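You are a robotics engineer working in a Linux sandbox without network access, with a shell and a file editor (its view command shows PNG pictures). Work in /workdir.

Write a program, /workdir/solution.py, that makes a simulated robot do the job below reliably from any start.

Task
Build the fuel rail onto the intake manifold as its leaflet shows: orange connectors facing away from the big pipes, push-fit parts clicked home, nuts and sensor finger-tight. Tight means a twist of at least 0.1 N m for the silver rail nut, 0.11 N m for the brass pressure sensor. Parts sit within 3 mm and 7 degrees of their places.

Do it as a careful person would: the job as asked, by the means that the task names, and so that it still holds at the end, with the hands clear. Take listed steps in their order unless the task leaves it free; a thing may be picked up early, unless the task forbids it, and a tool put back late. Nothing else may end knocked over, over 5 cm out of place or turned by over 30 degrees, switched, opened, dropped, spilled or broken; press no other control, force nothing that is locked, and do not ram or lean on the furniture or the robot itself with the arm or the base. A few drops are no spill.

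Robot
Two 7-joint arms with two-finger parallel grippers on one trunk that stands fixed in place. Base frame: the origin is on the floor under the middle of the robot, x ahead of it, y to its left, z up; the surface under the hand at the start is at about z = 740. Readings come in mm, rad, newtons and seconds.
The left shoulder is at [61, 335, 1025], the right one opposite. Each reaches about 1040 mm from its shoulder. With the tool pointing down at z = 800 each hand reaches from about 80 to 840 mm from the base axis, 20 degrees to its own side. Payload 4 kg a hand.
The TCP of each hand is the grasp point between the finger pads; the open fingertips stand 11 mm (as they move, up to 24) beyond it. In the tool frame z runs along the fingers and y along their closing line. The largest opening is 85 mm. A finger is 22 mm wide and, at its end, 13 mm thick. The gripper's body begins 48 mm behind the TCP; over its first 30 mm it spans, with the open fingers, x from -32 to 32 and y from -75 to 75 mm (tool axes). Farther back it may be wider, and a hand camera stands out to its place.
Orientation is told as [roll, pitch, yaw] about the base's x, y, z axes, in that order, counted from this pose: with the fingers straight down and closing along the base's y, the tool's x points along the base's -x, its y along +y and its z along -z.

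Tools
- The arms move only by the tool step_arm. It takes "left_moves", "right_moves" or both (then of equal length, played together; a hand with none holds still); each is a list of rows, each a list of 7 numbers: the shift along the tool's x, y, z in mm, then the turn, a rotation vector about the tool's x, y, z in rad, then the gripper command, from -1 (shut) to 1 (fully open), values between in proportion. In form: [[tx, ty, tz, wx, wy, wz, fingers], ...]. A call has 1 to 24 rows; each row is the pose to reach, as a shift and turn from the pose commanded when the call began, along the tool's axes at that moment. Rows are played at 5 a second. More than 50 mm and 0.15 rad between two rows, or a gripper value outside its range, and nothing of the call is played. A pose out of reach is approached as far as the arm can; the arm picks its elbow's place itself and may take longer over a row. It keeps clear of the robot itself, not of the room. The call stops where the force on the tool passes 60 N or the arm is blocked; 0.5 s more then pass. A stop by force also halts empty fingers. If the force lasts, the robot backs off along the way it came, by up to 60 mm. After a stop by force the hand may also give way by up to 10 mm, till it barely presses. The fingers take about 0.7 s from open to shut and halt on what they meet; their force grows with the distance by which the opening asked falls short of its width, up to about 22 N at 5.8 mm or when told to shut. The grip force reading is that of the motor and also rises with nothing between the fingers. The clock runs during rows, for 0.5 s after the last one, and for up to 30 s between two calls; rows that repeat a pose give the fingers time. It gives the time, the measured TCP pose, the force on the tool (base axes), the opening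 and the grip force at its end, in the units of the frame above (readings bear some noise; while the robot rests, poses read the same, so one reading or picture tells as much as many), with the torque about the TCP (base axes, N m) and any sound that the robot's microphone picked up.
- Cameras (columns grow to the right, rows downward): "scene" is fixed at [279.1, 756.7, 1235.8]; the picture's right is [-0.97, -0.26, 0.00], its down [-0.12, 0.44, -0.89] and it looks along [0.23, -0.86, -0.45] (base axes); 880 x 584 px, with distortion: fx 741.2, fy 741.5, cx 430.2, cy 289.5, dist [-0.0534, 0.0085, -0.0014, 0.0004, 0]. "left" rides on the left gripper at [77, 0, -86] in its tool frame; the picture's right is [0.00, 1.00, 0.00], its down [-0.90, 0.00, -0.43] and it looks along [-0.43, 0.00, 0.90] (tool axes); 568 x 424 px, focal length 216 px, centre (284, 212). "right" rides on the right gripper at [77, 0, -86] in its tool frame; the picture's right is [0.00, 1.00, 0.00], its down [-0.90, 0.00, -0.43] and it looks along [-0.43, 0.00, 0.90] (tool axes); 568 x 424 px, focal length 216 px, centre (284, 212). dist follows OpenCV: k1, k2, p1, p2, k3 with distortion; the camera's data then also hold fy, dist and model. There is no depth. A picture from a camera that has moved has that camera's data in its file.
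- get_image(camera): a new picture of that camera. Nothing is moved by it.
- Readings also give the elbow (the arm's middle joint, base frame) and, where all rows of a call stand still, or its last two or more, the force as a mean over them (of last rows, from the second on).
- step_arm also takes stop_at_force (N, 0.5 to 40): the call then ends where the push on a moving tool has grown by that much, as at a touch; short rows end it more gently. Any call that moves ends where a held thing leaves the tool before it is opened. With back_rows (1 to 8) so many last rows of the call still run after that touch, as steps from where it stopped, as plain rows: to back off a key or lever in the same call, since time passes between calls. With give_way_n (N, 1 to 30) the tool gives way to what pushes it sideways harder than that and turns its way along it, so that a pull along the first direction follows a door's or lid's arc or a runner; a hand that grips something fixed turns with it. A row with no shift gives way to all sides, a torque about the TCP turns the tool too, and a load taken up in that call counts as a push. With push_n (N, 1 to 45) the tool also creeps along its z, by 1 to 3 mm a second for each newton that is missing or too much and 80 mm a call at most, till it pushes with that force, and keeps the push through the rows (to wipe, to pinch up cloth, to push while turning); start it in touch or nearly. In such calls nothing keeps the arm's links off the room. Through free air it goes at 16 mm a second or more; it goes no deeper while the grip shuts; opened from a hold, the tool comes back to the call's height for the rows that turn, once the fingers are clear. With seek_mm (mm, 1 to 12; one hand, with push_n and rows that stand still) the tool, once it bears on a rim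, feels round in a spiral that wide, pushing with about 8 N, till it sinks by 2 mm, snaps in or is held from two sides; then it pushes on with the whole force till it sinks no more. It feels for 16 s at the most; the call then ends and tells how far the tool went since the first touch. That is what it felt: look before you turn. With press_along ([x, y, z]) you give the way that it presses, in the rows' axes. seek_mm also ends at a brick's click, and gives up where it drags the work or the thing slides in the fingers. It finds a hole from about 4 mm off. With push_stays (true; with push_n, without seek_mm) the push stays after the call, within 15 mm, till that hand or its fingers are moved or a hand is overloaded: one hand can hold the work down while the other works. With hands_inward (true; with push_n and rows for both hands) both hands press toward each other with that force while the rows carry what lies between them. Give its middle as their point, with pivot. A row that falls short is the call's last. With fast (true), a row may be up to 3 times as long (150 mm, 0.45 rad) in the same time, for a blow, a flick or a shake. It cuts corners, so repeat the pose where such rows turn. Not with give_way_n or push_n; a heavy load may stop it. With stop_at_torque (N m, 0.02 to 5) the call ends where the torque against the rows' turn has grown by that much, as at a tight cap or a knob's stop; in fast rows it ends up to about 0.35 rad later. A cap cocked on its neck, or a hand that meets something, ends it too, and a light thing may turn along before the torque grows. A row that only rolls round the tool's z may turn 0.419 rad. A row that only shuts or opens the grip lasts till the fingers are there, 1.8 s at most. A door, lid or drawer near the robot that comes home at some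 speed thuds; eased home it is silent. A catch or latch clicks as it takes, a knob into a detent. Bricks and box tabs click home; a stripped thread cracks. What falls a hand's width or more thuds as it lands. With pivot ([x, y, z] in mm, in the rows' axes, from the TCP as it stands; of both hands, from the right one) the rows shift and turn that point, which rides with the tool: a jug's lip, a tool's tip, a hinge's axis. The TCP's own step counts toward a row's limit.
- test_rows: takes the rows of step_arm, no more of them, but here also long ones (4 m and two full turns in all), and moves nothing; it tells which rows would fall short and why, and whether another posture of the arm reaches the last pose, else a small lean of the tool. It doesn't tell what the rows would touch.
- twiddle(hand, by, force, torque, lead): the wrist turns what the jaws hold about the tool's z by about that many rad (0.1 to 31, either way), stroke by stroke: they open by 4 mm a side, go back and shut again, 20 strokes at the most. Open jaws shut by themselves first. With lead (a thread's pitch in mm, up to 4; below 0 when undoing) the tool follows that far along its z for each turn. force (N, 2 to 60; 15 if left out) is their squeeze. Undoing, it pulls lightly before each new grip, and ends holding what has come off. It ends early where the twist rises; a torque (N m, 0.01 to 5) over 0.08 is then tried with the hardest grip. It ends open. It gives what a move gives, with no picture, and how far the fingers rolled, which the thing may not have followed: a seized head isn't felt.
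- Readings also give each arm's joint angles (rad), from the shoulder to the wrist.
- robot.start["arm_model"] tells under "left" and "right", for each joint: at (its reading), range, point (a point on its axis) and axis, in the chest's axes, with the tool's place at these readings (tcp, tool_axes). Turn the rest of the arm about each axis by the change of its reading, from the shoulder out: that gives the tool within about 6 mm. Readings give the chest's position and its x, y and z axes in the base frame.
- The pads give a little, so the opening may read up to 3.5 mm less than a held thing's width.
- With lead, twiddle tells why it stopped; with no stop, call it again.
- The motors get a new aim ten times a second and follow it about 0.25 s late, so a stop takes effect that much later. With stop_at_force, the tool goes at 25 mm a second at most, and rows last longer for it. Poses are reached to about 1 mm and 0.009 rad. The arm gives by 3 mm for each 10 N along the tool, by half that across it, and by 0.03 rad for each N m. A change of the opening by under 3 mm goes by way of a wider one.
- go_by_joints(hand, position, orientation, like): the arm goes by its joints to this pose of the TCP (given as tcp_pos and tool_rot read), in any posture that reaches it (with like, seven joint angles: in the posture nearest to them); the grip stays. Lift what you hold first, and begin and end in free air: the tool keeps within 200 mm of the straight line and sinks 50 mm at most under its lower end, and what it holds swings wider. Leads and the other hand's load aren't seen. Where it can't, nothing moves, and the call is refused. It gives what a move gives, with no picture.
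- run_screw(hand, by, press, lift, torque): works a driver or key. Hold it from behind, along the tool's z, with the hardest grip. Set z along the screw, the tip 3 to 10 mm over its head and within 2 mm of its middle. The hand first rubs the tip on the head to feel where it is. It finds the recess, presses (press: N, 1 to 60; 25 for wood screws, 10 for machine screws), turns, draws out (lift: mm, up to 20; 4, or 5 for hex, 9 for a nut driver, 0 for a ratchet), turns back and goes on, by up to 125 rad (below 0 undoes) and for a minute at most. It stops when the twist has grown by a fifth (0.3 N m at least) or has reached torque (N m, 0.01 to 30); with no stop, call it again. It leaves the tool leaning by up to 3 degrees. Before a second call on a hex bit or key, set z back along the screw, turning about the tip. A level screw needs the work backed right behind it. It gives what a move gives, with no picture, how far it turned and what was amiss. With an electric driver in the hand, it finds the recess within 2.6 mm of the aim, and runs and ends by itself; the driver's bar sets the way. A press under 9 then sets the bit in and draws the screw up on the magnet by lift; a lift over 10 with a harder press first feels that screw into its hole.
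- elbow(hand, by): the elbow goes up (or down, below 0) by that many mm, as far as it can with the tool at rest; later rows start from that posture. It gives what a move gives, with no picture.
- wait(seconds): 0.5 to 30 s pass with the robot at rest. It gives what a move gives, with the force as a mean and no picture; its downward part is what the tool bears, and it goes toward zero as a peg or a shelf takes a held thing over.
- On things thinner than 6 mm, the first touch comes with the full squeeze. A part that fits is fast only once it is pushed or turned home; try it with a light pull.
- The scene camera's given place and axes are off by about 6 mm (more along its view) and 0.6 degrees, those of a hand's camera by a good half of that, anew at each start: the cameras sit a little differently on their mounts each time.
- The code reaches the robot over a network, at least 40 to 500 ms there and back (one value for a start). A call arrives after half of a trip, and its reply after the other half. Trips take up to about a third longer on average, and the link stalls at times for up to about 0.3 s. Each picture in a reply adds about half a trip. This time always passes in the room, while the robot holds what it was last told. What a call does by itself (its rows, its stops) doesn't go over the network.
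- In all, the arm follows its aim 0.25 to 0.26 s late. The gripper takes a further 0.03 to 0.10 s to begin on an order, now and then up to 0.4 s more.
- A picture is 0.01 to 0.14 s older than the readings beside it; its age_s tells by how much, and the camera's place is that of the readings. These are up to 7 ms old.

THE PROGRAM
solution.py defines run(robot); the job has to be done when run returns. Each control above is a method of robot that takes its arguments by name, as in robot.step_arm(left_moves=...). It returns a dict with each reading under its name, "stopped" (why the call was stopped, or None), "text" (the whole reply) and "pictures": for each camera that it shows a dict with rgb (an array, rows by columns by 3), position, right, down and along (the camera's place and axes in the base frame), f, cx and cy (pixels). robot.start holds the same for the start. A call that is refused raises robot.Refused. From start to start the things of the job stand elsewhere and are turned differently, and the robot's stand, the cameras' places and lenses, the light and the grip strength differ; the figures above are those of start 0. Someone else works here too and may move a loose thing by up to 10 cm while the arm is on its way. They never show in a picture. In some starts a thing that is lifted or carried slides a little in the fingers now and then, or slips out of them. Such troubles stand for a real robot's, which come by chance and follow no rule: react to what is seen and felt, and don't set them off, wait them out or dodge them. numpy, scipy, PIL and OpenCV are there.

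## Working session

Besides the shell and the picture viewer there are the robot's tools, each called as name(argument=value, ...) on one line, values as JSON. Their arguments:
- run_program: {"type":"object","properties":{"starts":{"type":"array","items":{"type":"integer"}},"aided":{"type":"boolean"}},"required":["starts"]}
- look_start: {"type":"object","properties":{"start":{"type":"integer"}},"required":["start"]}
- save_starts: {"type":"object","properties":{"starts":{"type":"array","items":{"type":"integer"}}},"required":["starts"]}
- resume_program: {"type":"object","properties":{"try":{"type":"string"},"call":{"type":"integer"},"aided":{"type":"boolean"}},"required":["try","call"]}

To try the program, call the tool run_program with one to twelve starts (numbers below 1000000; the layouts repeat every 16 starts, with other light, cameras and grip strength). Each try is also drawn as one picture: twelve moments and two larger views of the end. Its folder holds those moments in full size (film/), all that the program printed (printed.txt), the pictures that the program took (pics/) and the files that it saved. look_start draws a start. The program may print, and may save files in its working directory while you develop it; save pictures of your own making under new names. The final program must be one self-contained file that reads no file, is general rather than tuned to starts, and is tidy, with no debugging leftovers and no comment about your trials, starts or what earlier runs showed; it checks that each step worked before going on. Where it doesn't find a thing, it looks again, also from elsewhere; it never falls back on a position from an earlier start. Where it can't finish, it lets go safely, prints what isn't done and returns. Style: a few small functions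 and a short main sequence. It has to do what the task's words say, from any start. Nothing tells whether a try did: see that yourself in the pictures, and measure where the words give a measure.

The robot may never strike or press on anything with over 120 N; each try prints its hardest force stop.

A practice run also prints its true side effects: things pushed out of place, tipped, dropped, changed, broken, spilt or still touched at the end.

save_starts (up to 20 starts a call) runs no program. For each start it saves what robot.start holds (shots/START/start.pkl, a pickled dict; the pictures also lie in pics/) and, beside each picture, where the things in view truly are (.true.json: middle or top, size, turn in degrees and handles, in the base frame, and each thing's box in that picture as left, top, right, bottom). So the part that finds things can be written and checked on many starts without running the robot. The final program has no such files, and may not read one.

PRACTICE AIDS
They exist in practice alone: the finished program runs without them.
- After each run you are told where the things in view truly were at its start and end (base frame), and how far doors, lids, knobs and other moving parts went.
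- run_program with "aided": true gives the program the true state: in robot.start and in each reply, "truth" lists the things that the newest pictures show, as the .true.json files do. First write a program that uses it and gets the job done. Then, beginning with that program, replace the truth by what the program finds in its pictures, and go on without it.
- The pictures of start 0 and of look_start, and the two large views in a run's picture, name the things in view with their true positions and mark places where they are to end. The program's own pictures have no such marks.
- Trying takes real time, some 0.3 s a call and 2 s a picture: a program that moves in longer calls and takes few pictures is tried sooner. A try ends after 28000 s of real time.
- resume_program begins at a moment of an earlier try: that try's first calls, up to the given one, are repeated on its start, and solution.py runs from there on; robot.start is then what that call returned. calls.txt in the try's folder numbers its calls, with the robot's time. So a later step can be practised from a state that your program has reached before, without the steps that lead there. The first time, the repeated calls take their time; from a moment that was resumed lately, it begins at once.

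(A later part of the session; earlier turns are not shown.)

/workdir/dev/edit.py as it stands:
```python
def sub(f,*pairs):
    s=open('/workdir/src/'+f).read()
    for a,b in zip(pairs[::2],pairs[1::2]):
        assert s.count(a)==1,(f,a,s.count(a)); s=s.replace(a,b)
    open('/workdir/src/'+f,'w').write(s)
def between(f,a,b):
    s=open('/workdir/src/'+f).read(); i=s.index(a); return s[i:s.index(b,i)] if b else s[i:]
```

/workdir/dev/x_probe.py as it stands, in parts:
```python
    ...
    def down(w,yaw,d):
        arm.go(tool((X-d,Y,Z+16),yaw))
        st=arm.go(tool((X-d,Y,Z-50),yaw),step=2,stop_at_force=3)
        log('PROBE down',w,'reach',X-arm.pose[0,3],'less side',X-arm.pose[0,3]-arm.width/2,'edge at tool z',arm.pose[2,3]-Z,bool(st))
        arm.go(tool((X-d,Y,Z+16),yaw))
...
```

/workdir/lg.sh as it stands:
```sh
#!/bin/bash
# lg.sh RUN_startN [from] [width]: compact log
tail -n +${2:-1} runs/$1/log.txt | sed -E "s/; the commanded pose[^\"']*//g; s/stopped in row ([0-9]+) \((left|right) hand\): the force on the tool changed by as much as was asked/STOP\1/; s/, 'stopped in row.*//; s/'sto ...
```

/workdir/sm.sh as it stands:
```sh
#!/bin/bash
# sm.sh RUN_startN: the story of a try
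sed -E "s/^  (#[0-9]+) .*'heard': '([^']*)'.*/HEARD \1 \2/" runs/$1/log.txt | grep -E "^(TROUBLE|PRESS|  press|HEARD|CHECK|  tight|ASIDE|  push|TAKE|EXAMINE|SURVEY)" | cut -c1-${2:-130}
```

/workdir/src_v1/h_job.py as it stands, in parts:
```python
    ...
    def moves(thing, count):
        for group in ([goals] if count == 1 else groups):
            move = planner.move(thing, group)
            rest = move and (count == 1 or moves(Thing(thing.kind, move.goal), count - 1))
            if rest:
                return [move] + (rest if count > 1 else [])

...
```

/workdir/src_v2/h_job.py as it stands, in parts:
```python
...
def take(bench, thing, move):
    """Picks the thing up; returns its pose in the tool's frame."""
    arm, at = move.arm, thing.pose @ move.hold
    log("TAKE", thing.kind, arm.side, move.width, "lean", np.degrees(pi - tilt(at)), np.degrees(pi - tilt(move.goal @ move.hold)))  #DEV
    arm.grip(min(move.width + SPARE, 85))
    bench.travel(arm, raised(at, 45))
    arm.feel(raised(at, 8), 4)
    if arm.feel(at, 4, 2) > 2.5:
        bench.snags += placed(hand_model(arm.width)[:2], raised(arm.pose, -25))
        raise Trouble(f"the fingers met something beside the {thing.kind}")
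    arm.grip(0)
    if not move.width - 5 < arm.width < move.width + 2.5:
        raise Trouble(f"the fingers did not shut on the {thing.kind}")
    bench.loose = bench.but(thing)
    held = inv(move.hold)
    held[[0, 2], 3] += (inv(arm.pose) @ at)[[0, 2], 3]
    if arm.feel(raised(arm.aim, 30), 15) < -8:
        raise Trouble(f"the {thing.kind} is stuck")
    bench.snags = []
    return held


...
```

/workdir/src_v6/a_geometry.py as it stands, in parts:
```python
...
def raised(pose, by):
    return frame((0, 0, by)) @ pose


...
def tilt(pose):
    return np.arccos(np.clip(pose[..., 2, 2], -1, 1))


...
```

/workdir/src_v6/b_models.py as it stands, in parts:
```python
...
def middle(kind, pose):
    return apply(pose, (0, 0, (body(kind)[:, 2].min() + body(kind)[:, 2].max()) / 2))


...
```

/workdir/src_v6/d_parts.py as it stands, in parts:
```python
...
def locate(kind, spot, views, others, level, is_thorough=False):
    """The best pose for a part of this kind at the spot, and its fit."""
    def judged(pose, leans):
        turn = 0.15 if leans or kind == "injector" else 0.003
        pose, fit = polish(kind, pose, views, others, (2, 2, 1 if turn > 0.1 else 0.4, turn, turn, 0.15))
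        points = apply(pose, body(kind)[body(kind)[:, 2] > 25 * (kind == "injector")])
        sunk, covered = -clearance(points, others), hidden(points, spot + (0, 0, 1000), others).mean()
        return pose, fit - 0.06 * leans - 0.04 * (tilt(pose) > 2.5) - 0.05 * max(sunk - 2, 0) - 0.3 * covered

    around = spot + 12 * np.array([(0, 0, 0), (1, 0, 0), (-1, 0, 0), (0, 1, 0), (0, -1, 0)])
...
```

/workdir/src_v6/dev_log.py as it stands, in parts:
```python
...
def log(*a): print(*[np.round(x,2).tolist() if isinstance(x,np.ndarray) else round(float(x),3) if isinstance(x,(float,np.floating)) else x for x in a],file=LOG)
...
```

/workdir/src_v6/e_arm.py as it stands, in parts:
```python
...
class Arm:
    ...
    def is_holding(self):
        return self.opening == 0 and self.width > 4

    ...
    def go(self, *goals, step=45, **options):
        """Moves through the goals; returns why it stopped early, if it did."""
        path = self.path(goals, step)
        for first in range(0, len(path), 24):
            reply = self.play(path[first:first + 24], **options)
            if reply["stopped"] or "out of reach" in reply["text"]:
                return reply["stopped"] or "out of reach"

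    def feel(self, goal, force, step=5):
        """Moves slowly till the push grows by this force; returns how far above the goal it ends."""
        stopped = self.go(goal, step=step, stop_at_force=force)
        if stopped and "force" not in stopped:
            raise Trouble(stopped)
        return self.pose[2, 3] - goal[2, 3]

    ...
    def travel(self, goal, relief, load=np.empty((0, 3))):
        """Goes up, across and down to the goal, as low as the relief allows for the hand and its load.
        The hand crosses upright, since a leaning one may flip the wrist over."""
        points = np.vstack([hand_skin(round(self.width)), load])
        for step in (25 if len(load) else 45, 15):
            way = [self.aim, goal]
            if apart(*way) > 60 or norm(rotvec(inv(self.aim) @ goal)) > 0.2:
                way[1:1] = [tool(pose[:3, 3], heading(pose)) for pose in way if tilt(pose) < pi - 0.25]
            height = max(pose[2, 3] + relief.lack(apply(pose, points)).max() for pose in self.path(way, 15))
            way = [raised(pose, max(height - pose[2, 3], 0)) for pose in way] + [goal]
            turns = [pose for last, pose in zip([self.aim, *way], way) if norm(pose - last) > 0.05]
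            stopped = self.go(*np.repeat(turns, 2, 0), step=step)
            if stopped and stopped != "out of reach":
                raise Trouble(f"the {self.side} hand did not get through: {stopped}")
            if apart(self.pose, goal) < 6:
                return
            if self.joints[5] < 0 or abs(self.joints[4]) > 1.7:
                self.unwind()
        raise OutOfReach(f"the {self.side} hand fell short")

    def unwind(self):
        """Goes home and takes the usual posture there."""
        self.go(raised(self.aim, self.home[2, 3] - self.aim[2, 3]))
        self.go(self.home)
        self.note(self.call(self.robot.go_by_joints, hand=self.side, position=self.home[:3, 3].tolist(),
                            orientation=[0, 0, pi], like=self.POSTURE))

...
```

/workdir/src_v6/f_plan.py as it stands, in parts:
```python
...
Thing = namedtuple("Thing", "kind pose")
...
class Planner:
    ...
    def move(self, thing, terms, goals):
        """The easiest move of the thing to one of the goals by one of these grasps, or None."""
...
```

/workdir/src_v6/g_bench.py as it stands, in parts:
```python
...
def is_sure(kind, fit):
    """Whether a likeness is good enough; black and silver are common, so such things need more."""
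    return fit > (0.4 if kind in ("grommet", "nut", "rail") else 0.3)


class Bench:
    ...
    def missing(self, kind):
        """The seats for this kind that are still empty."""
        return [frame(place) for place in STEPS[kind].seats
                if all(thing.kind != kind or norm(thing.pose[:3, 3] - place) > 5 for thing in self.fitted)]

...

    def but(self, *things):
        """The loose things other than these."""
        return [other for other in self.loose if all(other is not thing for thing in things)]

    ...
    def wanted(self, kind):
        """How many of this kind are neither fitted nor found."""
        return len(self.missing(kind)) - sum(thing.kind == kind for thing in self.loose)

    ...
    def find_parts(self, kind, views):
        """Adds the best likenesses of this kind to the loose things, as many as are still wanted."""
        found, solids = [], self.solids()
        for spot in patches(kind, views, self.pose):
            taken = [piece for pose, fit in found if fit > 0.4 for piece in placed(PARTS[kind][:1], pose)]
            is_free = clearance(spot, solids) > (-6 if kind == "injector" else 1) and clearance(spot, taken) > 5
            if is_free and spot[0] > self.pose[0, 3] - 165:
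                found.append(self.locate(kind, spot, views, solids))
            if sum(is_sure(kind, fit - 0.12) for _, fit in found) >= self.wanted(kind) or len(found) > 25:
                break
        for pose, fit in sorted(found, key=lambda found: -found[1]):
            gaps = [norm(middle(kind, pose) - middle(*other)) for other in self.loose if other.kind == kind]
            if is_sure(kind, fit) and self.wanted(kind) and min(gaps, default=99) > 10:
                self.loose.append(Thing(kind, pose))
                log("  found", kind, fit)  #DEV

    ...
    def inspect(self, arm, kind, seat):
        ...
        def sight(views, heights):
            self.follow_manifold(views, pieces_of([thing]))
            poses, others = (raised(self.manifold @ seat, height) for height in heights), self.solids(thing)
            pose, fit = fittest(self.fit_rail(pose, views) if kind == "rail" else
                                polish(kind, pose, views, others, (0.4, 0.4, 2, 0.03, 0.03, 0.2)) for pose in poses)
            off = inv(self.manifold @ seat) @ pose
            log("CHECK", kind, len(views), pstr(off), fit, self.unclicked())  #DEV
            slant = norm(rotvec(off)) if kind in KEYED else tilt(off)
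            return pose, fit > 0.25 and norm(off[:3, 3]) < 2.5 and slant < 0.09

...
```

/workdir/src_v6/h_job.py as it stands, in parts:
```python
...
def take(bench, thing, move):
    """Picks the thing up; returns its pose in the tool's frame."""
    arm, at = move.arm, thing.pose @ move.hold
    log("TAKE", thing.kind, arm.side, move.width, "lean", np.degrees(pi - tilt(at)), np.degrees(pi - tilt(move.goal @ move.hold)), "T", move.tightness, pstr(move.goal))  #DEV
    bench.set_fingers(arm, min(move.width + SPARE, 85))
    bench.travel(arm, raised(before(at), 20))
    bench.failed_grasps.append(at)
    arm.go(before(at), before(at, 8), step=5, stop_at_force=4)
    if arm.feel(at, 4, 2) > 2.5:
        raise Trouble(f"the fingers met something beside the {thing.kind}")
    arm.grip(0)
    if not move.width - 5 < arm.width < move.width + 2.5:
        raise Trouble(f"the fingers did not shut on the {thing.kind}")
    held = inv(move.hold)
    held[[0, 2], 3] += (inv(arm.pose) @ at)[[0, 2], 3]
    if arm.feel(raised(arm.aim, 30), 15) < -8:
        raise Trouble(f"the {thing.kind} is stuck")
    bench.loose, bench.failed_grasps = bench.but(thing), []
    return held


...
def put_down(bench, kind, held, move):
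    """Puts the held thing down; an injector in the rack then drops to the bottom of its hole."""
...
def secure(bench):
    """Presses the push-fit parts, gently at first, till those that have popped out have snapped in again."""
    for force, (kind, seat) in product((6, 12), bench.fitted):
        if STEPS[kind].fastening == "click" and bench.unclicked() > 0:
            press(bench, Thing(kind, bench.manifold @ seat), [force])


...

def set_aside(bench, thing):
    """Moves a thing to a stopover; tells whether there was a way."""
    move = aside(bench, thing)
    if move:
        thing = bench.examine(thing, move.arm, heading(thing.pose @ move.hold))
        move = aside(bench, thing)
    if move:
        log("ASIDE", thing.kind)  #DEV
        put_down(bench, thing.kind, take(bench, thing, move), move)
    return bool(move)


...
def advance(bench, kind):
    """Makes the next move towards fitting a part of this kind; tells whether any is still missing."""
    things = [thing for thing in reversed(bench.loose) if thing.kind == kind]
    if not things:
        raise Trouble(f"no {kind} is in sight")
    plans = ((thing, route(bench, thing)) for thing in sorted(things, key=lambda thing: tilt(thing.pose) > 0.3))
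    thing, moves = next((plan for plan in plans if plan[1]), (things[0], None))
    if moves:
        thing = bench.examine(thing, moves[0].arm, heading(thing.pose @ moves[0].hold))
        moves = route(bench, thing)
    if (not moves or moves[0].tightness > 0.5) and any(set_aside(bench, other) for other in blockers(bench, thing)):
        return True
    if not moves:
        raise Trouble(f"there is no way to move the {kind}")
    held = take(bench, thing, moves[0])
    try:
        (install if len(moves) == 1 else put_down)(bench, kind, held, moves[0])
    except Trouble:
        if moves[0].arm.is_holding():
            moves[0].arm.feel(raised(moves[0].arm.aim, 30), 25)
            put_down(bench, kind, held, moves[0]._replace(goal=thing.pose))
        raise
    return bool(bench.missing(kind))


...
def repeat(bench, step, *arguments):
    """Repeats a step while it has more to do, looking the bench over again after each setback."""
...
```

View /workdir/pics/s.png

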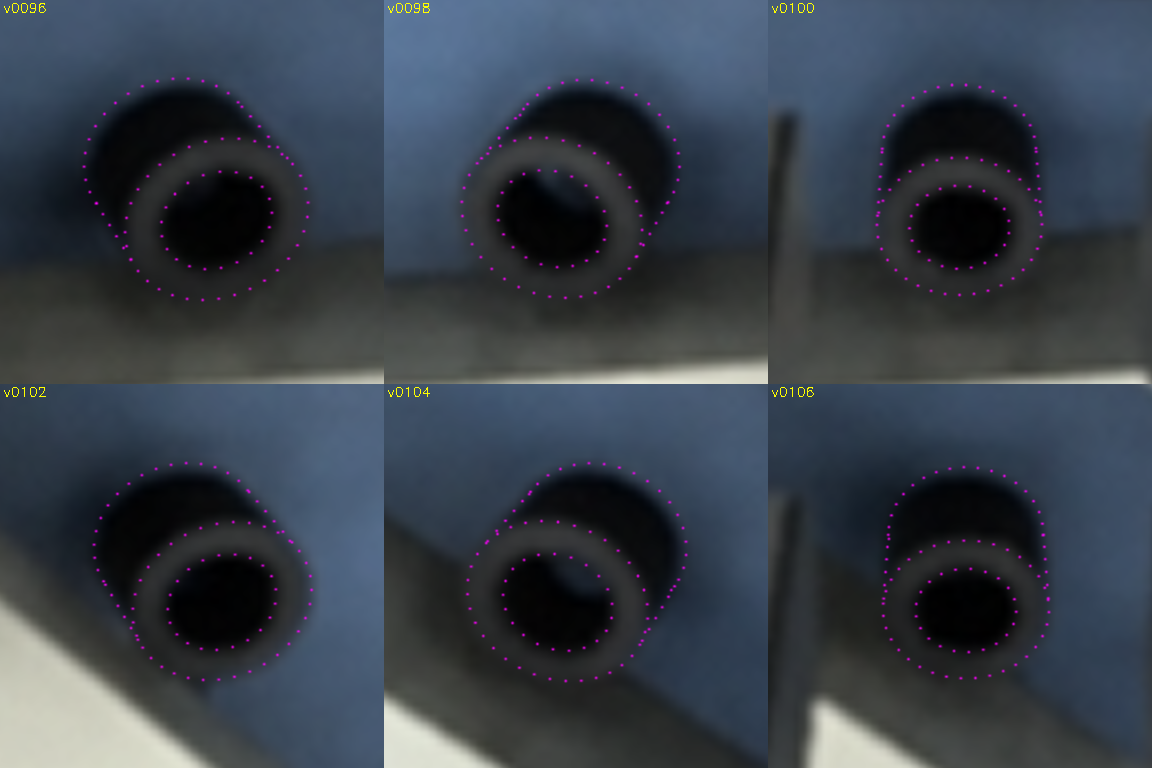

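```bash
cd /workdir && show(){ n=$(grep -n "$2" runs/$1/log.txt | head -1 | cut -d: -f1); ./lg.sh $1 $((n-$3)) 200 | head -$(($3+$4)); echo; }; show 026_start55 thud 12 4; ./sm.sh 026_start55 | grep -A4 thud; show 026_start57 "met something" 10 1; ./sm.sh 026_start57 | grep -A8 "met some"; show 026_start49 "'pop'" 14 6; show 026_start58 "'pop'" 14 6
```

```text
 #433 look r
 #434 r 1092.5 [492.7 -316.0 821.6] h0.21 w 23.3 
 #435 look r
 #436 r 1094.9 [509.2 -255.1 820.4] h0.21 w 23.3 
 #437 look r
EXAMINE nut [479.6 -259.3 740.1] tilt 0.0 yaw -53.5 -> [479.8 -259.4 740.1] tilt 0.0 yaw -53.5 0.539
TAKE nut right 15 lean 0.007 0.283 T 0.0 [606.5 61.2 849.3] tilt 0.3 yaw 28.2
 #438 r 1103.2 [480.0 -260.4 812.6] h-0.81 w 23.3 
 #439 r 1105.8 [478.8 -260.6 774.5] h-0.80 w 23.3 Mz -0.03 
 #440 r 1107.4 [478.9 -259.4 767.2] h-0.80 w 23.3 
 #441 r 1108.6 [478.9 -259.4 767.5] h-0.80 w 13.4 
 #442 r 1110.8 [480.0 -259.1 797.8] h-0.80 w 13.4 
 #443 r 1115.1 [559.6 -57.8 902.9] h0.10 w 0.1 Mz 0.03 {'stopped in row 17 (right hand): the held thing left the tool','heard': 'thud'}
TROUBLE the right hand did not get through: stopped in row 17 (right hand): the held thing left the tool
 #444 r 1116.6 [558.9 -60.1 903.7] h0.09 w 7.8 
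 #445 r 1119.0 [559.2 -59.2 938.7] h0.09 w 7.8 

HEARD #443 thud
TROUBLE the right hand did not get through: stopped in row 17 (right hand): the held thing left the tool; the commanded pose is no
SURVEY [569.4 -33.5 739.8] tilt 0.2 yaw -91.9 
EXAMINE nut [522.7 -149.5 739.9] tilt 0.0 yaw -92.3 -> [523.6 -149.0 739.7] tilt 0.0 yaw -92.2 0.665
TAKE nut left 15 lean 14.972 14.995 T 0.0 [606.9 61.1 849.3] tilt 0.2 yaw 163.1
 #352 look l
 #353 l 818.1 [532.8 289.4 818.7] h1.52 w 25.7 
 #354 look l
 #355 l 819.7 [475.7 325.0 820.1] h1.53 w 25.7 Mz 0.04 
 #356 look l
EXAMINE injector [473.9 331.6 747.3] tilt 89.0 yaw -26.1 -> [474.2 331.8 748.1] tilt 89.5 yaw -13.3 0.749
TAKE injector left 17 lean 44.458 45.0 T 0.2 [434.4 227.6 755.9] tilt 0.0 yaw -119.8
 #357 l 823.6 [472.0 293.0 810.8] h1.52 l-0.04,-0.78 w 25.7 Mz 0.03 
 #358 l 825.9 [471.8 292.9 774.0] h1.52 l-0.04,-0.78 w 25.7 
 #359 l 827.2 [472.3 292.6 772.0] h1.53 l-0.04,-0.78 w 25.7 {"STOP3's line,as far along as the tool got"}
TROUBLE the fingers met something beside the injector

TROUBLE the fingers met something beside the injector
SURVEY [520.5 41.8 739.8] tilt 0.1 yaw -88.9 
EXAMINE injector [473.7 331.2 747.7] tilt 88.9 yaw -37.6 -> [474.2 331.5 747.7] tilt 89.8 yaw -12.3 0.65
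TAKE injector left 76 lean 1.237 0.0 T -0.0 [336.6 49.7 747.4] tilt 90.0 yaw 90.0
EXAMINE injector [336.6 49.7 747.4] tilt 90.0 yaw 90.0 -> [336.9 49.5 747.9] tilt 89.6 yaw 150.1 0.522
TAKE injector right 17 lean 29.615 60.0 T 0.0 [434.4 227.6 755.9] tilt 0.0 yaw 60.2
EXAMINE injector [434.4 227.6 743.9] tilt 0.0 yaw 60.2 -> [435.0 227.4 745.5] tilt 0.7 yaw 58.9 0.61
TAKE injector left 17 lean 0.729 0.106 T 0.0 [521.4 -6.2 753.8] tilt 0.1 yaw -88.9
HEARD #451 snap
EXAMINE injector [384.9 177.8 744.7] tilt 0.0 yaw 59.9 -> [385.5 176.4 745.0] tilt 0.9 yaw 44.2 0.548
TAKE injector left 17 lean 0.892 0.113 T 0.0 [455.7 104.4 753.5] tilt 0.1 yaw -90.0
 #252 l 575.2 [385.1 177.0 858.4] h-0.80 l-0.01,0.01 w 25.5 
 #253 l 577.4 [384.3 176.9 822.3] h-0.80 l-0.01,0.01 w 25.3 
 #254 l 579.0 [385.4 177.6 813.8] h-0.80 l-0.01,0.01 w 25.6 
 #255 l 580.2 [385.4 177.7 813.8] h-0.80 l-0.01,0.01 w 16.6 
 #256 l 582.3 [385.2 177.2 844.0] h-0.80 l-0.01,0.01 w 16.6 Mz -0.03 
 #257 l 588.0 [455.2 103.6 852.2] h3.14 w 16.6 
 #258 look l
 inhand [-0.06,0.04,-0.49] [0.04,-0.88,-0.02] 0.567
 manifold [0.02,-0.05,0.31] 1.75 0.685
 #259 l 589.4 [454.9 103.6 845.4] h-3.14 l0.02,-0.00 w 16.6 
 #260 l 593.3 [455.8 104.5 823.2] h-3.14 l0.02,-0.00 w 16.6 F [0.7,1.0,-2.1] {"STOP17's line,as far along as the tool got",'heard': 'snap'}
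 peck [0,0] 0.991 [-0.3,0.26]
 #261 l 594.3 [455.6 104.2 824.7] h3.14 l0.02,-0.00 w 25.7 {'heard': 'pop'}
 #262 l 596.4 [457.1 104.0 859.3] h3.14 l0.02,-0.00 w 25.7 
 #263 look l
 manifold [-0.13,-0.21,-0.19] -1.063 0.709
CHECK injector 1 [0.3 -0.1 -0.2] tilt 0.3 yaw 1.6 0.346 0
 #264 l 604.0 [366.6 271.6 867.7] h-0.34 w 25.7 

 #323 r 623.0 [485.8 -86.2 858.1] h-0.24 l0.04,0.00 w 25.3 
 #324 r 625.4 [484.6 -86.9 820.0] h-0.24 l0.04,0.00 w 25.3 
 #325 r 626.8 [485.6 -86.6 812.5] h-0.24 l0.04,0.00 w 25.3 
 #326 r 627.8 [485.6 -86.3 812.6] h-0.24 l0.04,0.00 w 17.1 
 #327 r 629.8 [485.6 -86.5 842.8] h-0.24 l0.04,0.00 w 17.0 
 #328 r 632.7 [569.9 -147.3 852.2] h0.04 w 17.0 Mz -0.03 
 #329 look r
 inhand [0.16,-0.04,2.82] [0.19,5.93,-0.01] 0.446
 manifold [-0.26,-0.09,-0.4] -0.76 0.747
 #330 r 633.9 [572.1 -146.5 848.8] h0.04 l0.11,0.01 w 17.0 
 #331 r 637.1 [572.2 -146.2 833.5] h0.04 l0.10,0.01 w 17.0 {"STOP13's line,as far along as the tool got"}
 peck [0,0] 8.556 [0.81,0.12]
 #332 r 639.2 [572.0 -146.6 829.3] h0.04 l0.11,0.01 w 17.0 Mz -0.04 {"STOP8's line,as far along as the tool got",'heard': 'snap'}
 push 4.356
 #333 r 640.2 [571.5 -146.5 829.0] h0.03 l0.11,0.01 w 24.6 {'heard': 'pop'}
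 #334 r 642.4 [574.4 -146.1 864.1] h0.03 l0.11,0.01 w 24.6 
 #335 look r
 manifold [-0.06,-0.06,-0.15] -0.982 0.751
CHECK injector 1 [-0.2 -0.5 1.0] tilt 0.6 yaw 0.2 0.539 0
 #336 r 646.9 [379.2 -489.7 1061.9] h-0.00 w 24.6 
```

```bash
cd /workdir && grep -h -B5 -A2 "tight at" runs/026_start48/log.txt | cut -c1-330; grep -h -i "rolled\|twist" runs/02[56]*/log.txt | sed -E 's/.*\{//' | sed -E 's/[0-9.]+/N/g' | sort | uniq -c
```

```text
  #423 r 993.3 [559.6 -95.3 879.7] h0.44  w 23.5 F [0.1, 0.8, 0.3] Mz 0.04 
  #424 r 1054.2 [560.0 -95.3 876.8] h-2.87  w 21.0 F [0.4, 0.5, 0.6] Mz -0.01 {'fingers rolled': 15.882, 'strokes': 6}
  #425 r 1059.7 [560.4 -95.5 879.5] h0.19  w 21.0 F [0.5, 0.1, -1.0] Mz -0.01 
  #426 r 1060.7 [559.4 -95.5 879.8] h0.45  w 21.0 F [-1.0, 0.5, -0.3] Mz 0.0 
  #427 r 1090.3 [558.9 -95.7 878.8] h-1.57  w 20.0 F [0.5, 0.3, 0.3] Mz 0.01 {'stopped': 'the twist at the wrist rose to the torque asked for', 'fingers rolled': 5.777, 'strokes': 4}
  tight at 2.415
  #428 r 1091.2 [558.9 -95.7 878.8] h-1.57  w 23.1 F [-0.4, 0.6, -0.4] Mz -0.01 
  #429 r 1093.4 [559.0 -95.8 912.6] h-1.57  w 23.1 F [0.5, 0.1, 1.2] Mz 0.02 
--
  #452 l 1203.4 [557.8 95.6 879.0] h-0.45  w 21.2 F [-0.4, -0.2, 0.0] Mz 0.0 
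  #453 l 1264.9 [557.1 96.4 876.9] h2.51  w 20.0 F [-0.3, -0.6, 1.3] Mz 0.01 {'fingers rolled': 15.882, 'strokes': 6}
  #454 l 1270.4 [558.3 95.9 880.4] h-0.70  w 20.0 F [-0.1, 0.2, -0.5] Mz -0.02 
  #455 l 1271.5 [557.6 95.1 879.7] h-0.45  w 20.0 F [0.1, 0.4, 0.9] Mz 0.0 
  #456 l 1310.9 [557.7 96.2 879.2] h-0.95  w 20.0 F [-1.0, -0.1, -0.5] Mz 0.02 {'stopped': 'the twist at the wrist rose to the torque asked for', 'fingers rolled': 6.685, 'strokes': 5}
  tight at 2.499
  #457 l 1311.7 [557.7 96.3 879.2] h-0.95  w 22.9 F [-0.1, -0.3, -0.8] Mz 0.0 
  #458 l 1314.0 [557.1 95.4 913.8] h-0.95  w 22.9 F [0.4, 0.0, 0.1] Mz -0.01 
--
  #497 l 1375.0 [525.1 -36.4 890.6] h-0.67  w 32.8 F [-0.2, 0.2, -0.3] Mz -0.01 
  #498 l 1436.6 [524.2 -35.6 888.3] h2.46 l-0.01,0.01 w 35.5 F [0.1, 1.0, -0.1] Mz -0.01 {'fingers rolled': 15.708, 'strokes': 6}
  #499 l 1442.1 [524.6 -35.6 888.6] h-0.80  w 35.5 F [0.2, 0.1, -1.0] Mz -0.01 
  #500 l 1442.9 [524.4 -35.6 888.4] h-0.68  w 35.5 F [1.2, -0.3, 0.4] Mz 0.0 
  #501 l 1494.1 [524.3 -36.1 886.9] h-0.87  w 32.4 F [-0.2, -0.2, -0.8] Mz 0.0 {'stopped': 'the twist at the wrist rose to the torque asked for', 'fingers rolled': 9.442, 'strokes': 6}
  tight at 2.054
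  #502 l 1495.0 [524.3 -36.1 886.9] h-0.87  w 32.4 F [0.0, 0.1, -0.6] Mz 0.02 
  #503 l 1497.1 [524.2 -36.5 922.3] h-0.87  w 32.4 F [0.0, 0.0, 0.9] Mz -0.01 
     65 'fingers rolled': N, 'strokes': N}
      1 'stopped': 'it turns too hard, or the strokes slip, at about N N m', 'fingers rolled': N, 'strokes': N}
     39 'stopped': 'the twist at the wrist rose to the torque asked for', 'fingers rolled': N, 'strokes': N}
```

```bash
cd /workdir && for f in runs/02[156]*/log.txt; do awk -v f=$f '/^TAKE/{k=$2; t=0; s=""} /fingers rolled/{match($0,/rolled.: [0-9.]+/); r=substr($0,RSTART+9,RLENGTH-9); t+=r; s=s" "r} /tight at/{printf "%s %s total %.1f (%s) z %s\n", substr(f,6,11), k, t, s, $3}' $f; done | sort -k2,2 -k4,4n; grep -h -B6 -A8 "too hard" runs/02[56]*/log.txt | cut -c1-250; grep -l "too hard" runs/02[56]*/log.txt
```

```text
026_start58 nut total 37.2 ( 15.882 15.708 5.585 0.035) z 3.031
026_start48 nut total 37.5 ( 15.882 15.882 5.777) z 2.415
021_start29 nut total 37.6 ( 15.882 15.882 5.794) z 1.87
025_start46 nut total 37.6 ( 15.882 15.882 5.794) z 2.739
026_start54 nut total 37.6 ( 15.882 15.882 5.794) z 1.619
026_start55 nut total 37.6 ( 15.882 15.882 5.794) z 1.671
026_start55 nut total 37.6 ( 15.882 15.882 5.794) z 2.366
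026_start57 nut total 37.6 ( 16.057 16.057 5.515) z 2.657
026_start58 nut total 37.6 ( 15.882 15.882 5.794) z 1.763
026_start59 nut total 37.6 ( 15.882 15.882 5.794) z 2.465
025_start46 nut total 37.7 ( 16.232 16.232 5.236) z 2.047
026_start49 nut total 37.7 ( 16.232 16.232 5.253) z 2.302
021_start18 nut total 37.8 ( 16.232 16.057 5.515) z 1.876
025_start47 nut total 37.8 ( 15.533 15.708 6.51) z 2.547
026_start59 nut total 37.8 ( 16.232 16.057 5.515) z 1.306
021_start36 nut total 37.9 ( 15.708 15.708 6.51) z 1.74
025_start35 nut total 37.9 ( 15.708 15.708 6.51) z 1.961
026_start50 nut total 37.9 ( 15.708 15.708 6.51) z 1.494
026_start57 nut total 37.9 ( 15.708 15.708 6.51) z 3.632
021_start29 nut total 38.1 ( 16.057 16.057 5.969) z 2.855
025_start47 nut total 38.1 ( 16.057 16.057 5.969) z 1.197
026_start49 nut total 38.1 ( 16.057 16.057 5.969) z 2.469
026_start50 nut total 38.1 ( 16.057 16.057 5.969) z 1.663
026_start54 nut total 38.3 ( 16.232 16.057 5.969) z 2.541
021_start18 nut total 38.4 ( 15.708 15.708 6.964) z 1.518
025_start35 nut total 38.4 ( 16.057 15.882 6.458) z 1.348
025_start37 nut total 38.4 ( 15.882 15.882 6.685) z 2.175
026_start48 nut total 38.5 ( 15.9 15.882 6.685) z 2.499
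021_start36 nut total 38.6 ( 16.057 15.882 6.685) z 3.555
026_start60 nut total 38.7 ( 16.057 16.057 6.632) z 2.583
026_start60 nut total 38.7 ( 16.406 16.406 5.864) z 2.147
025_start37 nut total 38.8 ( 16.057 16.057 6.65) z 2.065
025_start47 sensor total 24.5 ( 15.708 8.762) z 1.382
025_start46 sensor total 24.6 ( 16.232 8.378) z 1.316
026_start59 sensor total 24.7 ( 16.057 8.657) z 2.531
021_start36 sensor total 24.8 ( 15.882 8.936) z 0.33
025_start35 sensor total 24.8 ( 15.882 8.936) z 1.077
025_start37 sensor total 24.8 ( 15.882 8.936) z 1.968
026_start54 sensor total 24.8 ( 15.882 8.936) z 1.829
026_start55 sensor total 24.8 ( 15.01 9.826) z 1.876
026_start57 sensor total 24.8 ( 15.882 8.936) z 2.647
021_start18 sensor total 25.0 ( 16.057 8.901) z 2.408
026_start48 sensor total 25.1 ( 15.708 9.442) z 2.054
026_start49 sensor total 25.1 ( 16.232 8.831) z 1.777
026_start58 sensor total 25.1 ( 15.708 9.442) z 1.63
026_start60 sensor total 25.1 ( 16.232 8.831) z 1.49
021_start29 sensor total 25.2 ( 15.184 10.036) z 1.723
026_start50 sensor total 25.2 ( 16.057 9.111) z 1.809
  #496 l 1190.7 [594.6 94.3 882.1] h2.54  w 21.7 F [0.9, 0.8, 0.3] Mz -0.02 {'fingers rolled': 15.882, 'strokes': 6}
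  #497 l 1196.1 [594.4 93.6 879.6] h-0.68  w 21.7 F [0.2, -0.3, -0.1] Mz -0.02 
  #498 l 1197.1 [594.3 93.5 879.2] h-0.42  w 21.7 F [0.2, 0.7, 0.8] Mz -0.02 
  #499 l 1257.8 [594.2 94.3 877.3] h2.72  w 22.4 F [-0.9, -0.5, 0.6] Mz 0.04 {'fingers rolled': 15.708, 'strokes': 6}
  #500 l 1263.2 [594.7 94.1 879.1] h-0.54  w 22.4 F [0.5, 1.0, -0.5] Mz 0.02 
  #501 l 1264.0 [594.5 93.8 879.2] h-0.42  w 22.4 F [-0.7, 0.3, 0.0] Mz 0.0 
  #502 l 1293.5 [594.5 94.5 877.7] h-3.05  w 21.2 F [-0.2, 0.0, -0.7] Mz -0.02 {'stopped': 'it turns too hard, or the strokes slip, at about 0.13 N m', 'fingers rolled': 5.585, 'strokes': 4}
  #503 l 1298.2 [594.4 94.0 879.4] h-0.42  w 21.2 F [-0.6, 0.4, -0.6] Mz -0.01 
  #504 l 1309.2 [594.3 94.4 879.5] h-0.63  w 21.4 F [1.5, 0.3, -0.4] Mz -0.02 {'stopped': 'the twist at the wrist rose to the torque asked for', 'fingers rolled': 0.035, 'strokes': 2}
  tight at 3.031
  #505 l 1310.5 [594.3 94.4 879.5] h-0.63  w 23.3 F [0.3, 0.4, -0.6] Mz 0.02 
  #506 l 1312.5 [594.7 94.4 914.1] h-0.63  w 23.3 F [0.3, -0.7, -1.5] Mz 0.02 
  #507 look l
  manifold [-0.18, -0.24, -0.07] 0.045 0.767
CHECK nut 1 [-0.2 0.2 -0.3] tilt 1.1 yaw 0.1 0.4 0
runs/026_start58/log.txt
```

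```bash
cd /workdir && cat > /tmp/e.py <<'EOF'
exec(open('dev/edit.py').read())
sub('e_arm.py','''        for step in (25 if len(load) else 45, 15):
            way = [self.aim, goal]
''','''        for is_retry in (False, True):
            if is_retry or not (len(load) or -1.4 < self.joints[2] < 0.8):
                self.unwind()
            way = [self.aim, goal]
''','''            stopped = self.go(*np.repeat(turns, 2, 0), step=step)
''','''            stopped = self.go(*np.repeat(turns, 2, 0), step=25 if is_retry or len(load) else 45)
''','''            if self.joints[5] < 0 or abs(self.joints[4]) > 1.7:
                self.unwind()
''','','''        """Goes home and takes the usual posture there."""
''','''        """Goes home and takes the usual posture there, with the elbow up and the wrist bent down."""
        log("UNWIND", self.side, self.joints)  #DEV
''')
sub('d_parts.py','''        return pose, fit - 0.06 * leans - 0.04 * (tilt(pose) > 2.5) - 0.05 * max(sunk - 2, 0) - 0.3 * covered
''','''        oddness = leans * (0.16 if abs(pose[2, 2]) > 0.97 else 0.06) + 0.04 * (tilt(pose) > 2.5)
        return pose, fit - oddness - 0.05 * max(sunk - 2, 0) - 0.3 * covered
''')
sub('g_bench.py','''                found.append(self.locate(kind, spot, views, solids))
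''','''                pose, fit = self.locate(kind, spot, views, solids)
                found.append((pose, fit * self.is_new(kind, pose)))
''','''            gaps = [norm(middle(kind, pose) - middle(*other)) for other in self.loose if other.kind == kind]
            if is_sure(kind, fit) and self.wanted(kind) and min(gaps, default=99) > 10:
''','''            if is_sure(kind, fit) and self.wanted(kind) and self.is_new(kind, pose):
''','''    def but(self, *things):
''','''    def is_new(self, kind, pose):
        """Whether no thing of this kind, loose or fitted, is known to be there."""
        known = self.loose + [Thing(thing.kind, self.manifold @ thing.pose) for thing in self.fitted]
        return all(other.kind != kind or norm(middle(kind, pose) - middle(*other)) > 10 for other in known)

    def but(self, *things):
''','slant < 0.09','slant < 0.075')
sub('h_job.py','''    bench.failed_grasps.append(at)
''','','''    bench.loose, bench.failed_grasps = bench.but(thing), []
''','''    bench.loose = bench.but(thing)
''','product((6, 12), bench.fitted)','product((6, 9, 12, 12), bench.fitted)',
'''def set_aside(bench, thing):
''','''def transfer(bench, thing, move, finish):
    """Takes a thing and finishes the move with it. If that fails, the thing is put back and the grasp is marked."""
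    bench.failed_grasps.append(thing.pose @ move.hold)
    held = take(bench, thing, move)
    try:
        finish(bench, thing.kind, held, move)
    except Trouble:
        if move.arm.is_holding():
            move.arm.feel(raised(move.arm.aim, 30), 25)
            put_down(bench, thing.kind, held, move._replace(goal=thing.pose))
        raise
    bench.failed_grasps = []


def set_aside(bench, thing):
''','''        put_down(bench, thing.kind, take(bench, thing, move), move)
''','''        transfer(bench, thing, move, put_down)
''',between('h_job.py','    held = take(bench, thing, moves[0])','    return bool(bench.missing(kind))'),
'''    transfer(bench, thing, moves[0], install if len(moves) == 1 else put_down)
''')
EOF
python3 /tmp/e.py; ./mk.sh; awk 'length>120 && !/#DEV/ {print FILENAME": "FNR": "length}' src/[a-h]_*.py | grep -v dev_log; sed -i 's/|EXAMINE|SURVEY)/|EXAMINE|SURVEY|UNWIND)/' sm.sh
```

```text
src/b_models.py: 29: 121
src/b_models.py: 41: 123
src/b_models.py: 51: 123
src/c_vision.py: 32: 125
src/d_parts.py: 20: 123
src/d_parts.py: 23: 131
src/d_parts.py: 33: 127
src/d_parts.py: 56: 122
src/d_parts.py: 63: 123
```

```bash
cd /workdir && ls pics | head -50
```

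```text
leaf.png
mosaicA.png
mosaicB.png
s.png
sc0.png
sc1.png
sc2.png
sc3.png
v.png
w.png
```

View /workdir/pics/leaf.png

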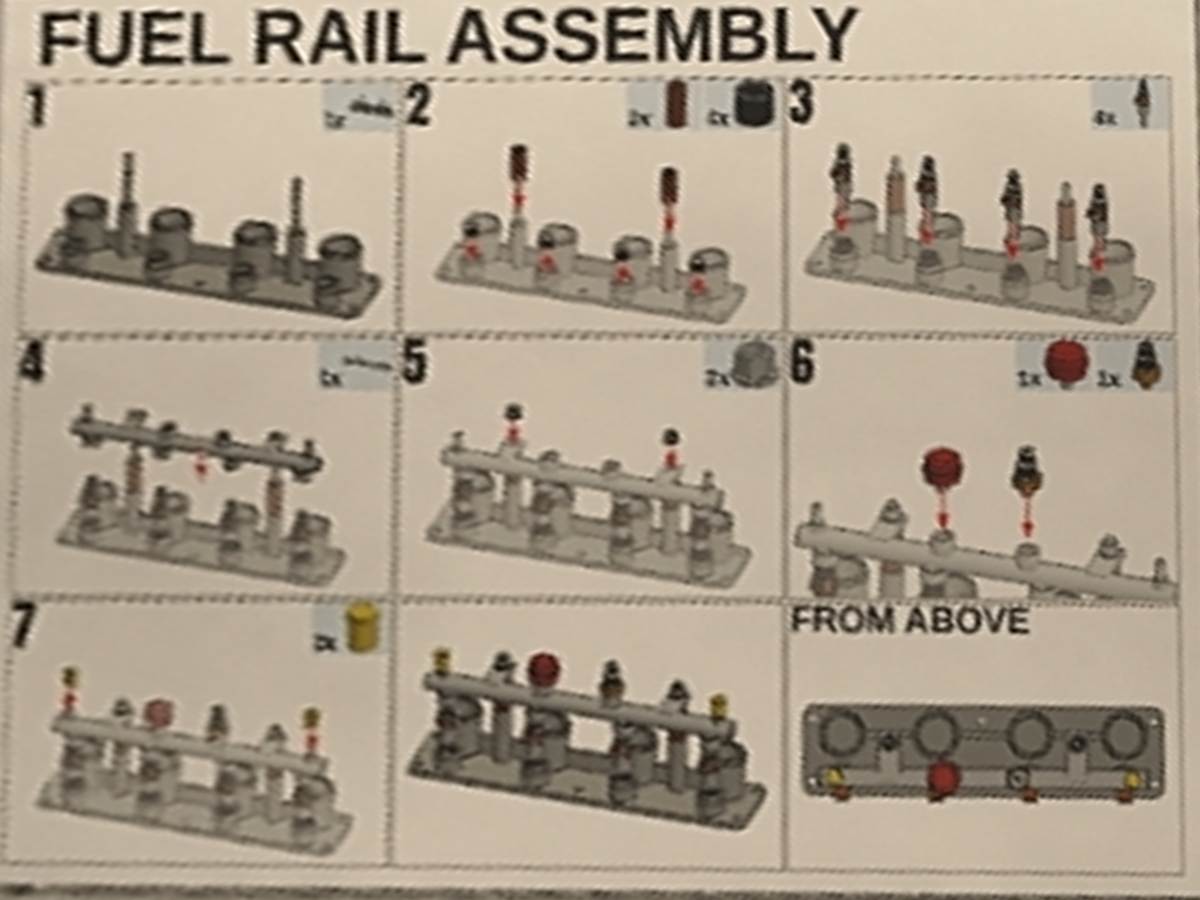

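```bash
cd /workdir && ls && cat mk.sh && wc -l src/*.py solution.py && df -h . | tail -1 && cat sm.sh
```

```text
dev
dump.py
lg.sh
mk.sh
mon.txt
pics
runs
shots
show.py
sm.sh
solution.py
src
src_v1
src_v2
src_v3
src_v4
src_v5
src_v5a
src_v6
start0
#!/bin/bash
# mk.sh extra.py... : dev build of solution.py
cat src/[a-y]_*.py src/dev_log.py "$@" > solution.py; python3 -m py_compile solution.py && rm -rf __pycache__
   206 src/a_geometry.py
   119 src/b_models.py
   171 src/c_vision.py
   141 src/d_parts.py
    14 src/dev_log.py
   175 src/e_arm.py
   125 src/f_plan.py
   265 src/g_bench.py
   343 src/h_job.py
  1559 solution.py
  3118 total
/dev/vda        252G  6.1G   76G   8% /
#!/bin/bash
# sm.sh RUN_startN: the story of a try
sed -E "s/^  (#[0-9]+) .*'heard': '([^']*)'.*/HEARD \1 \2/" runs/$1/log.txt | grep -E "^(TROUBLE|PRESS|  press|HEARD|CHECK|  tight|ASIDE|  push|TAKE|EXAMINE|SURVEY|UNWIND)" | cut -c1-${2:-130}
```

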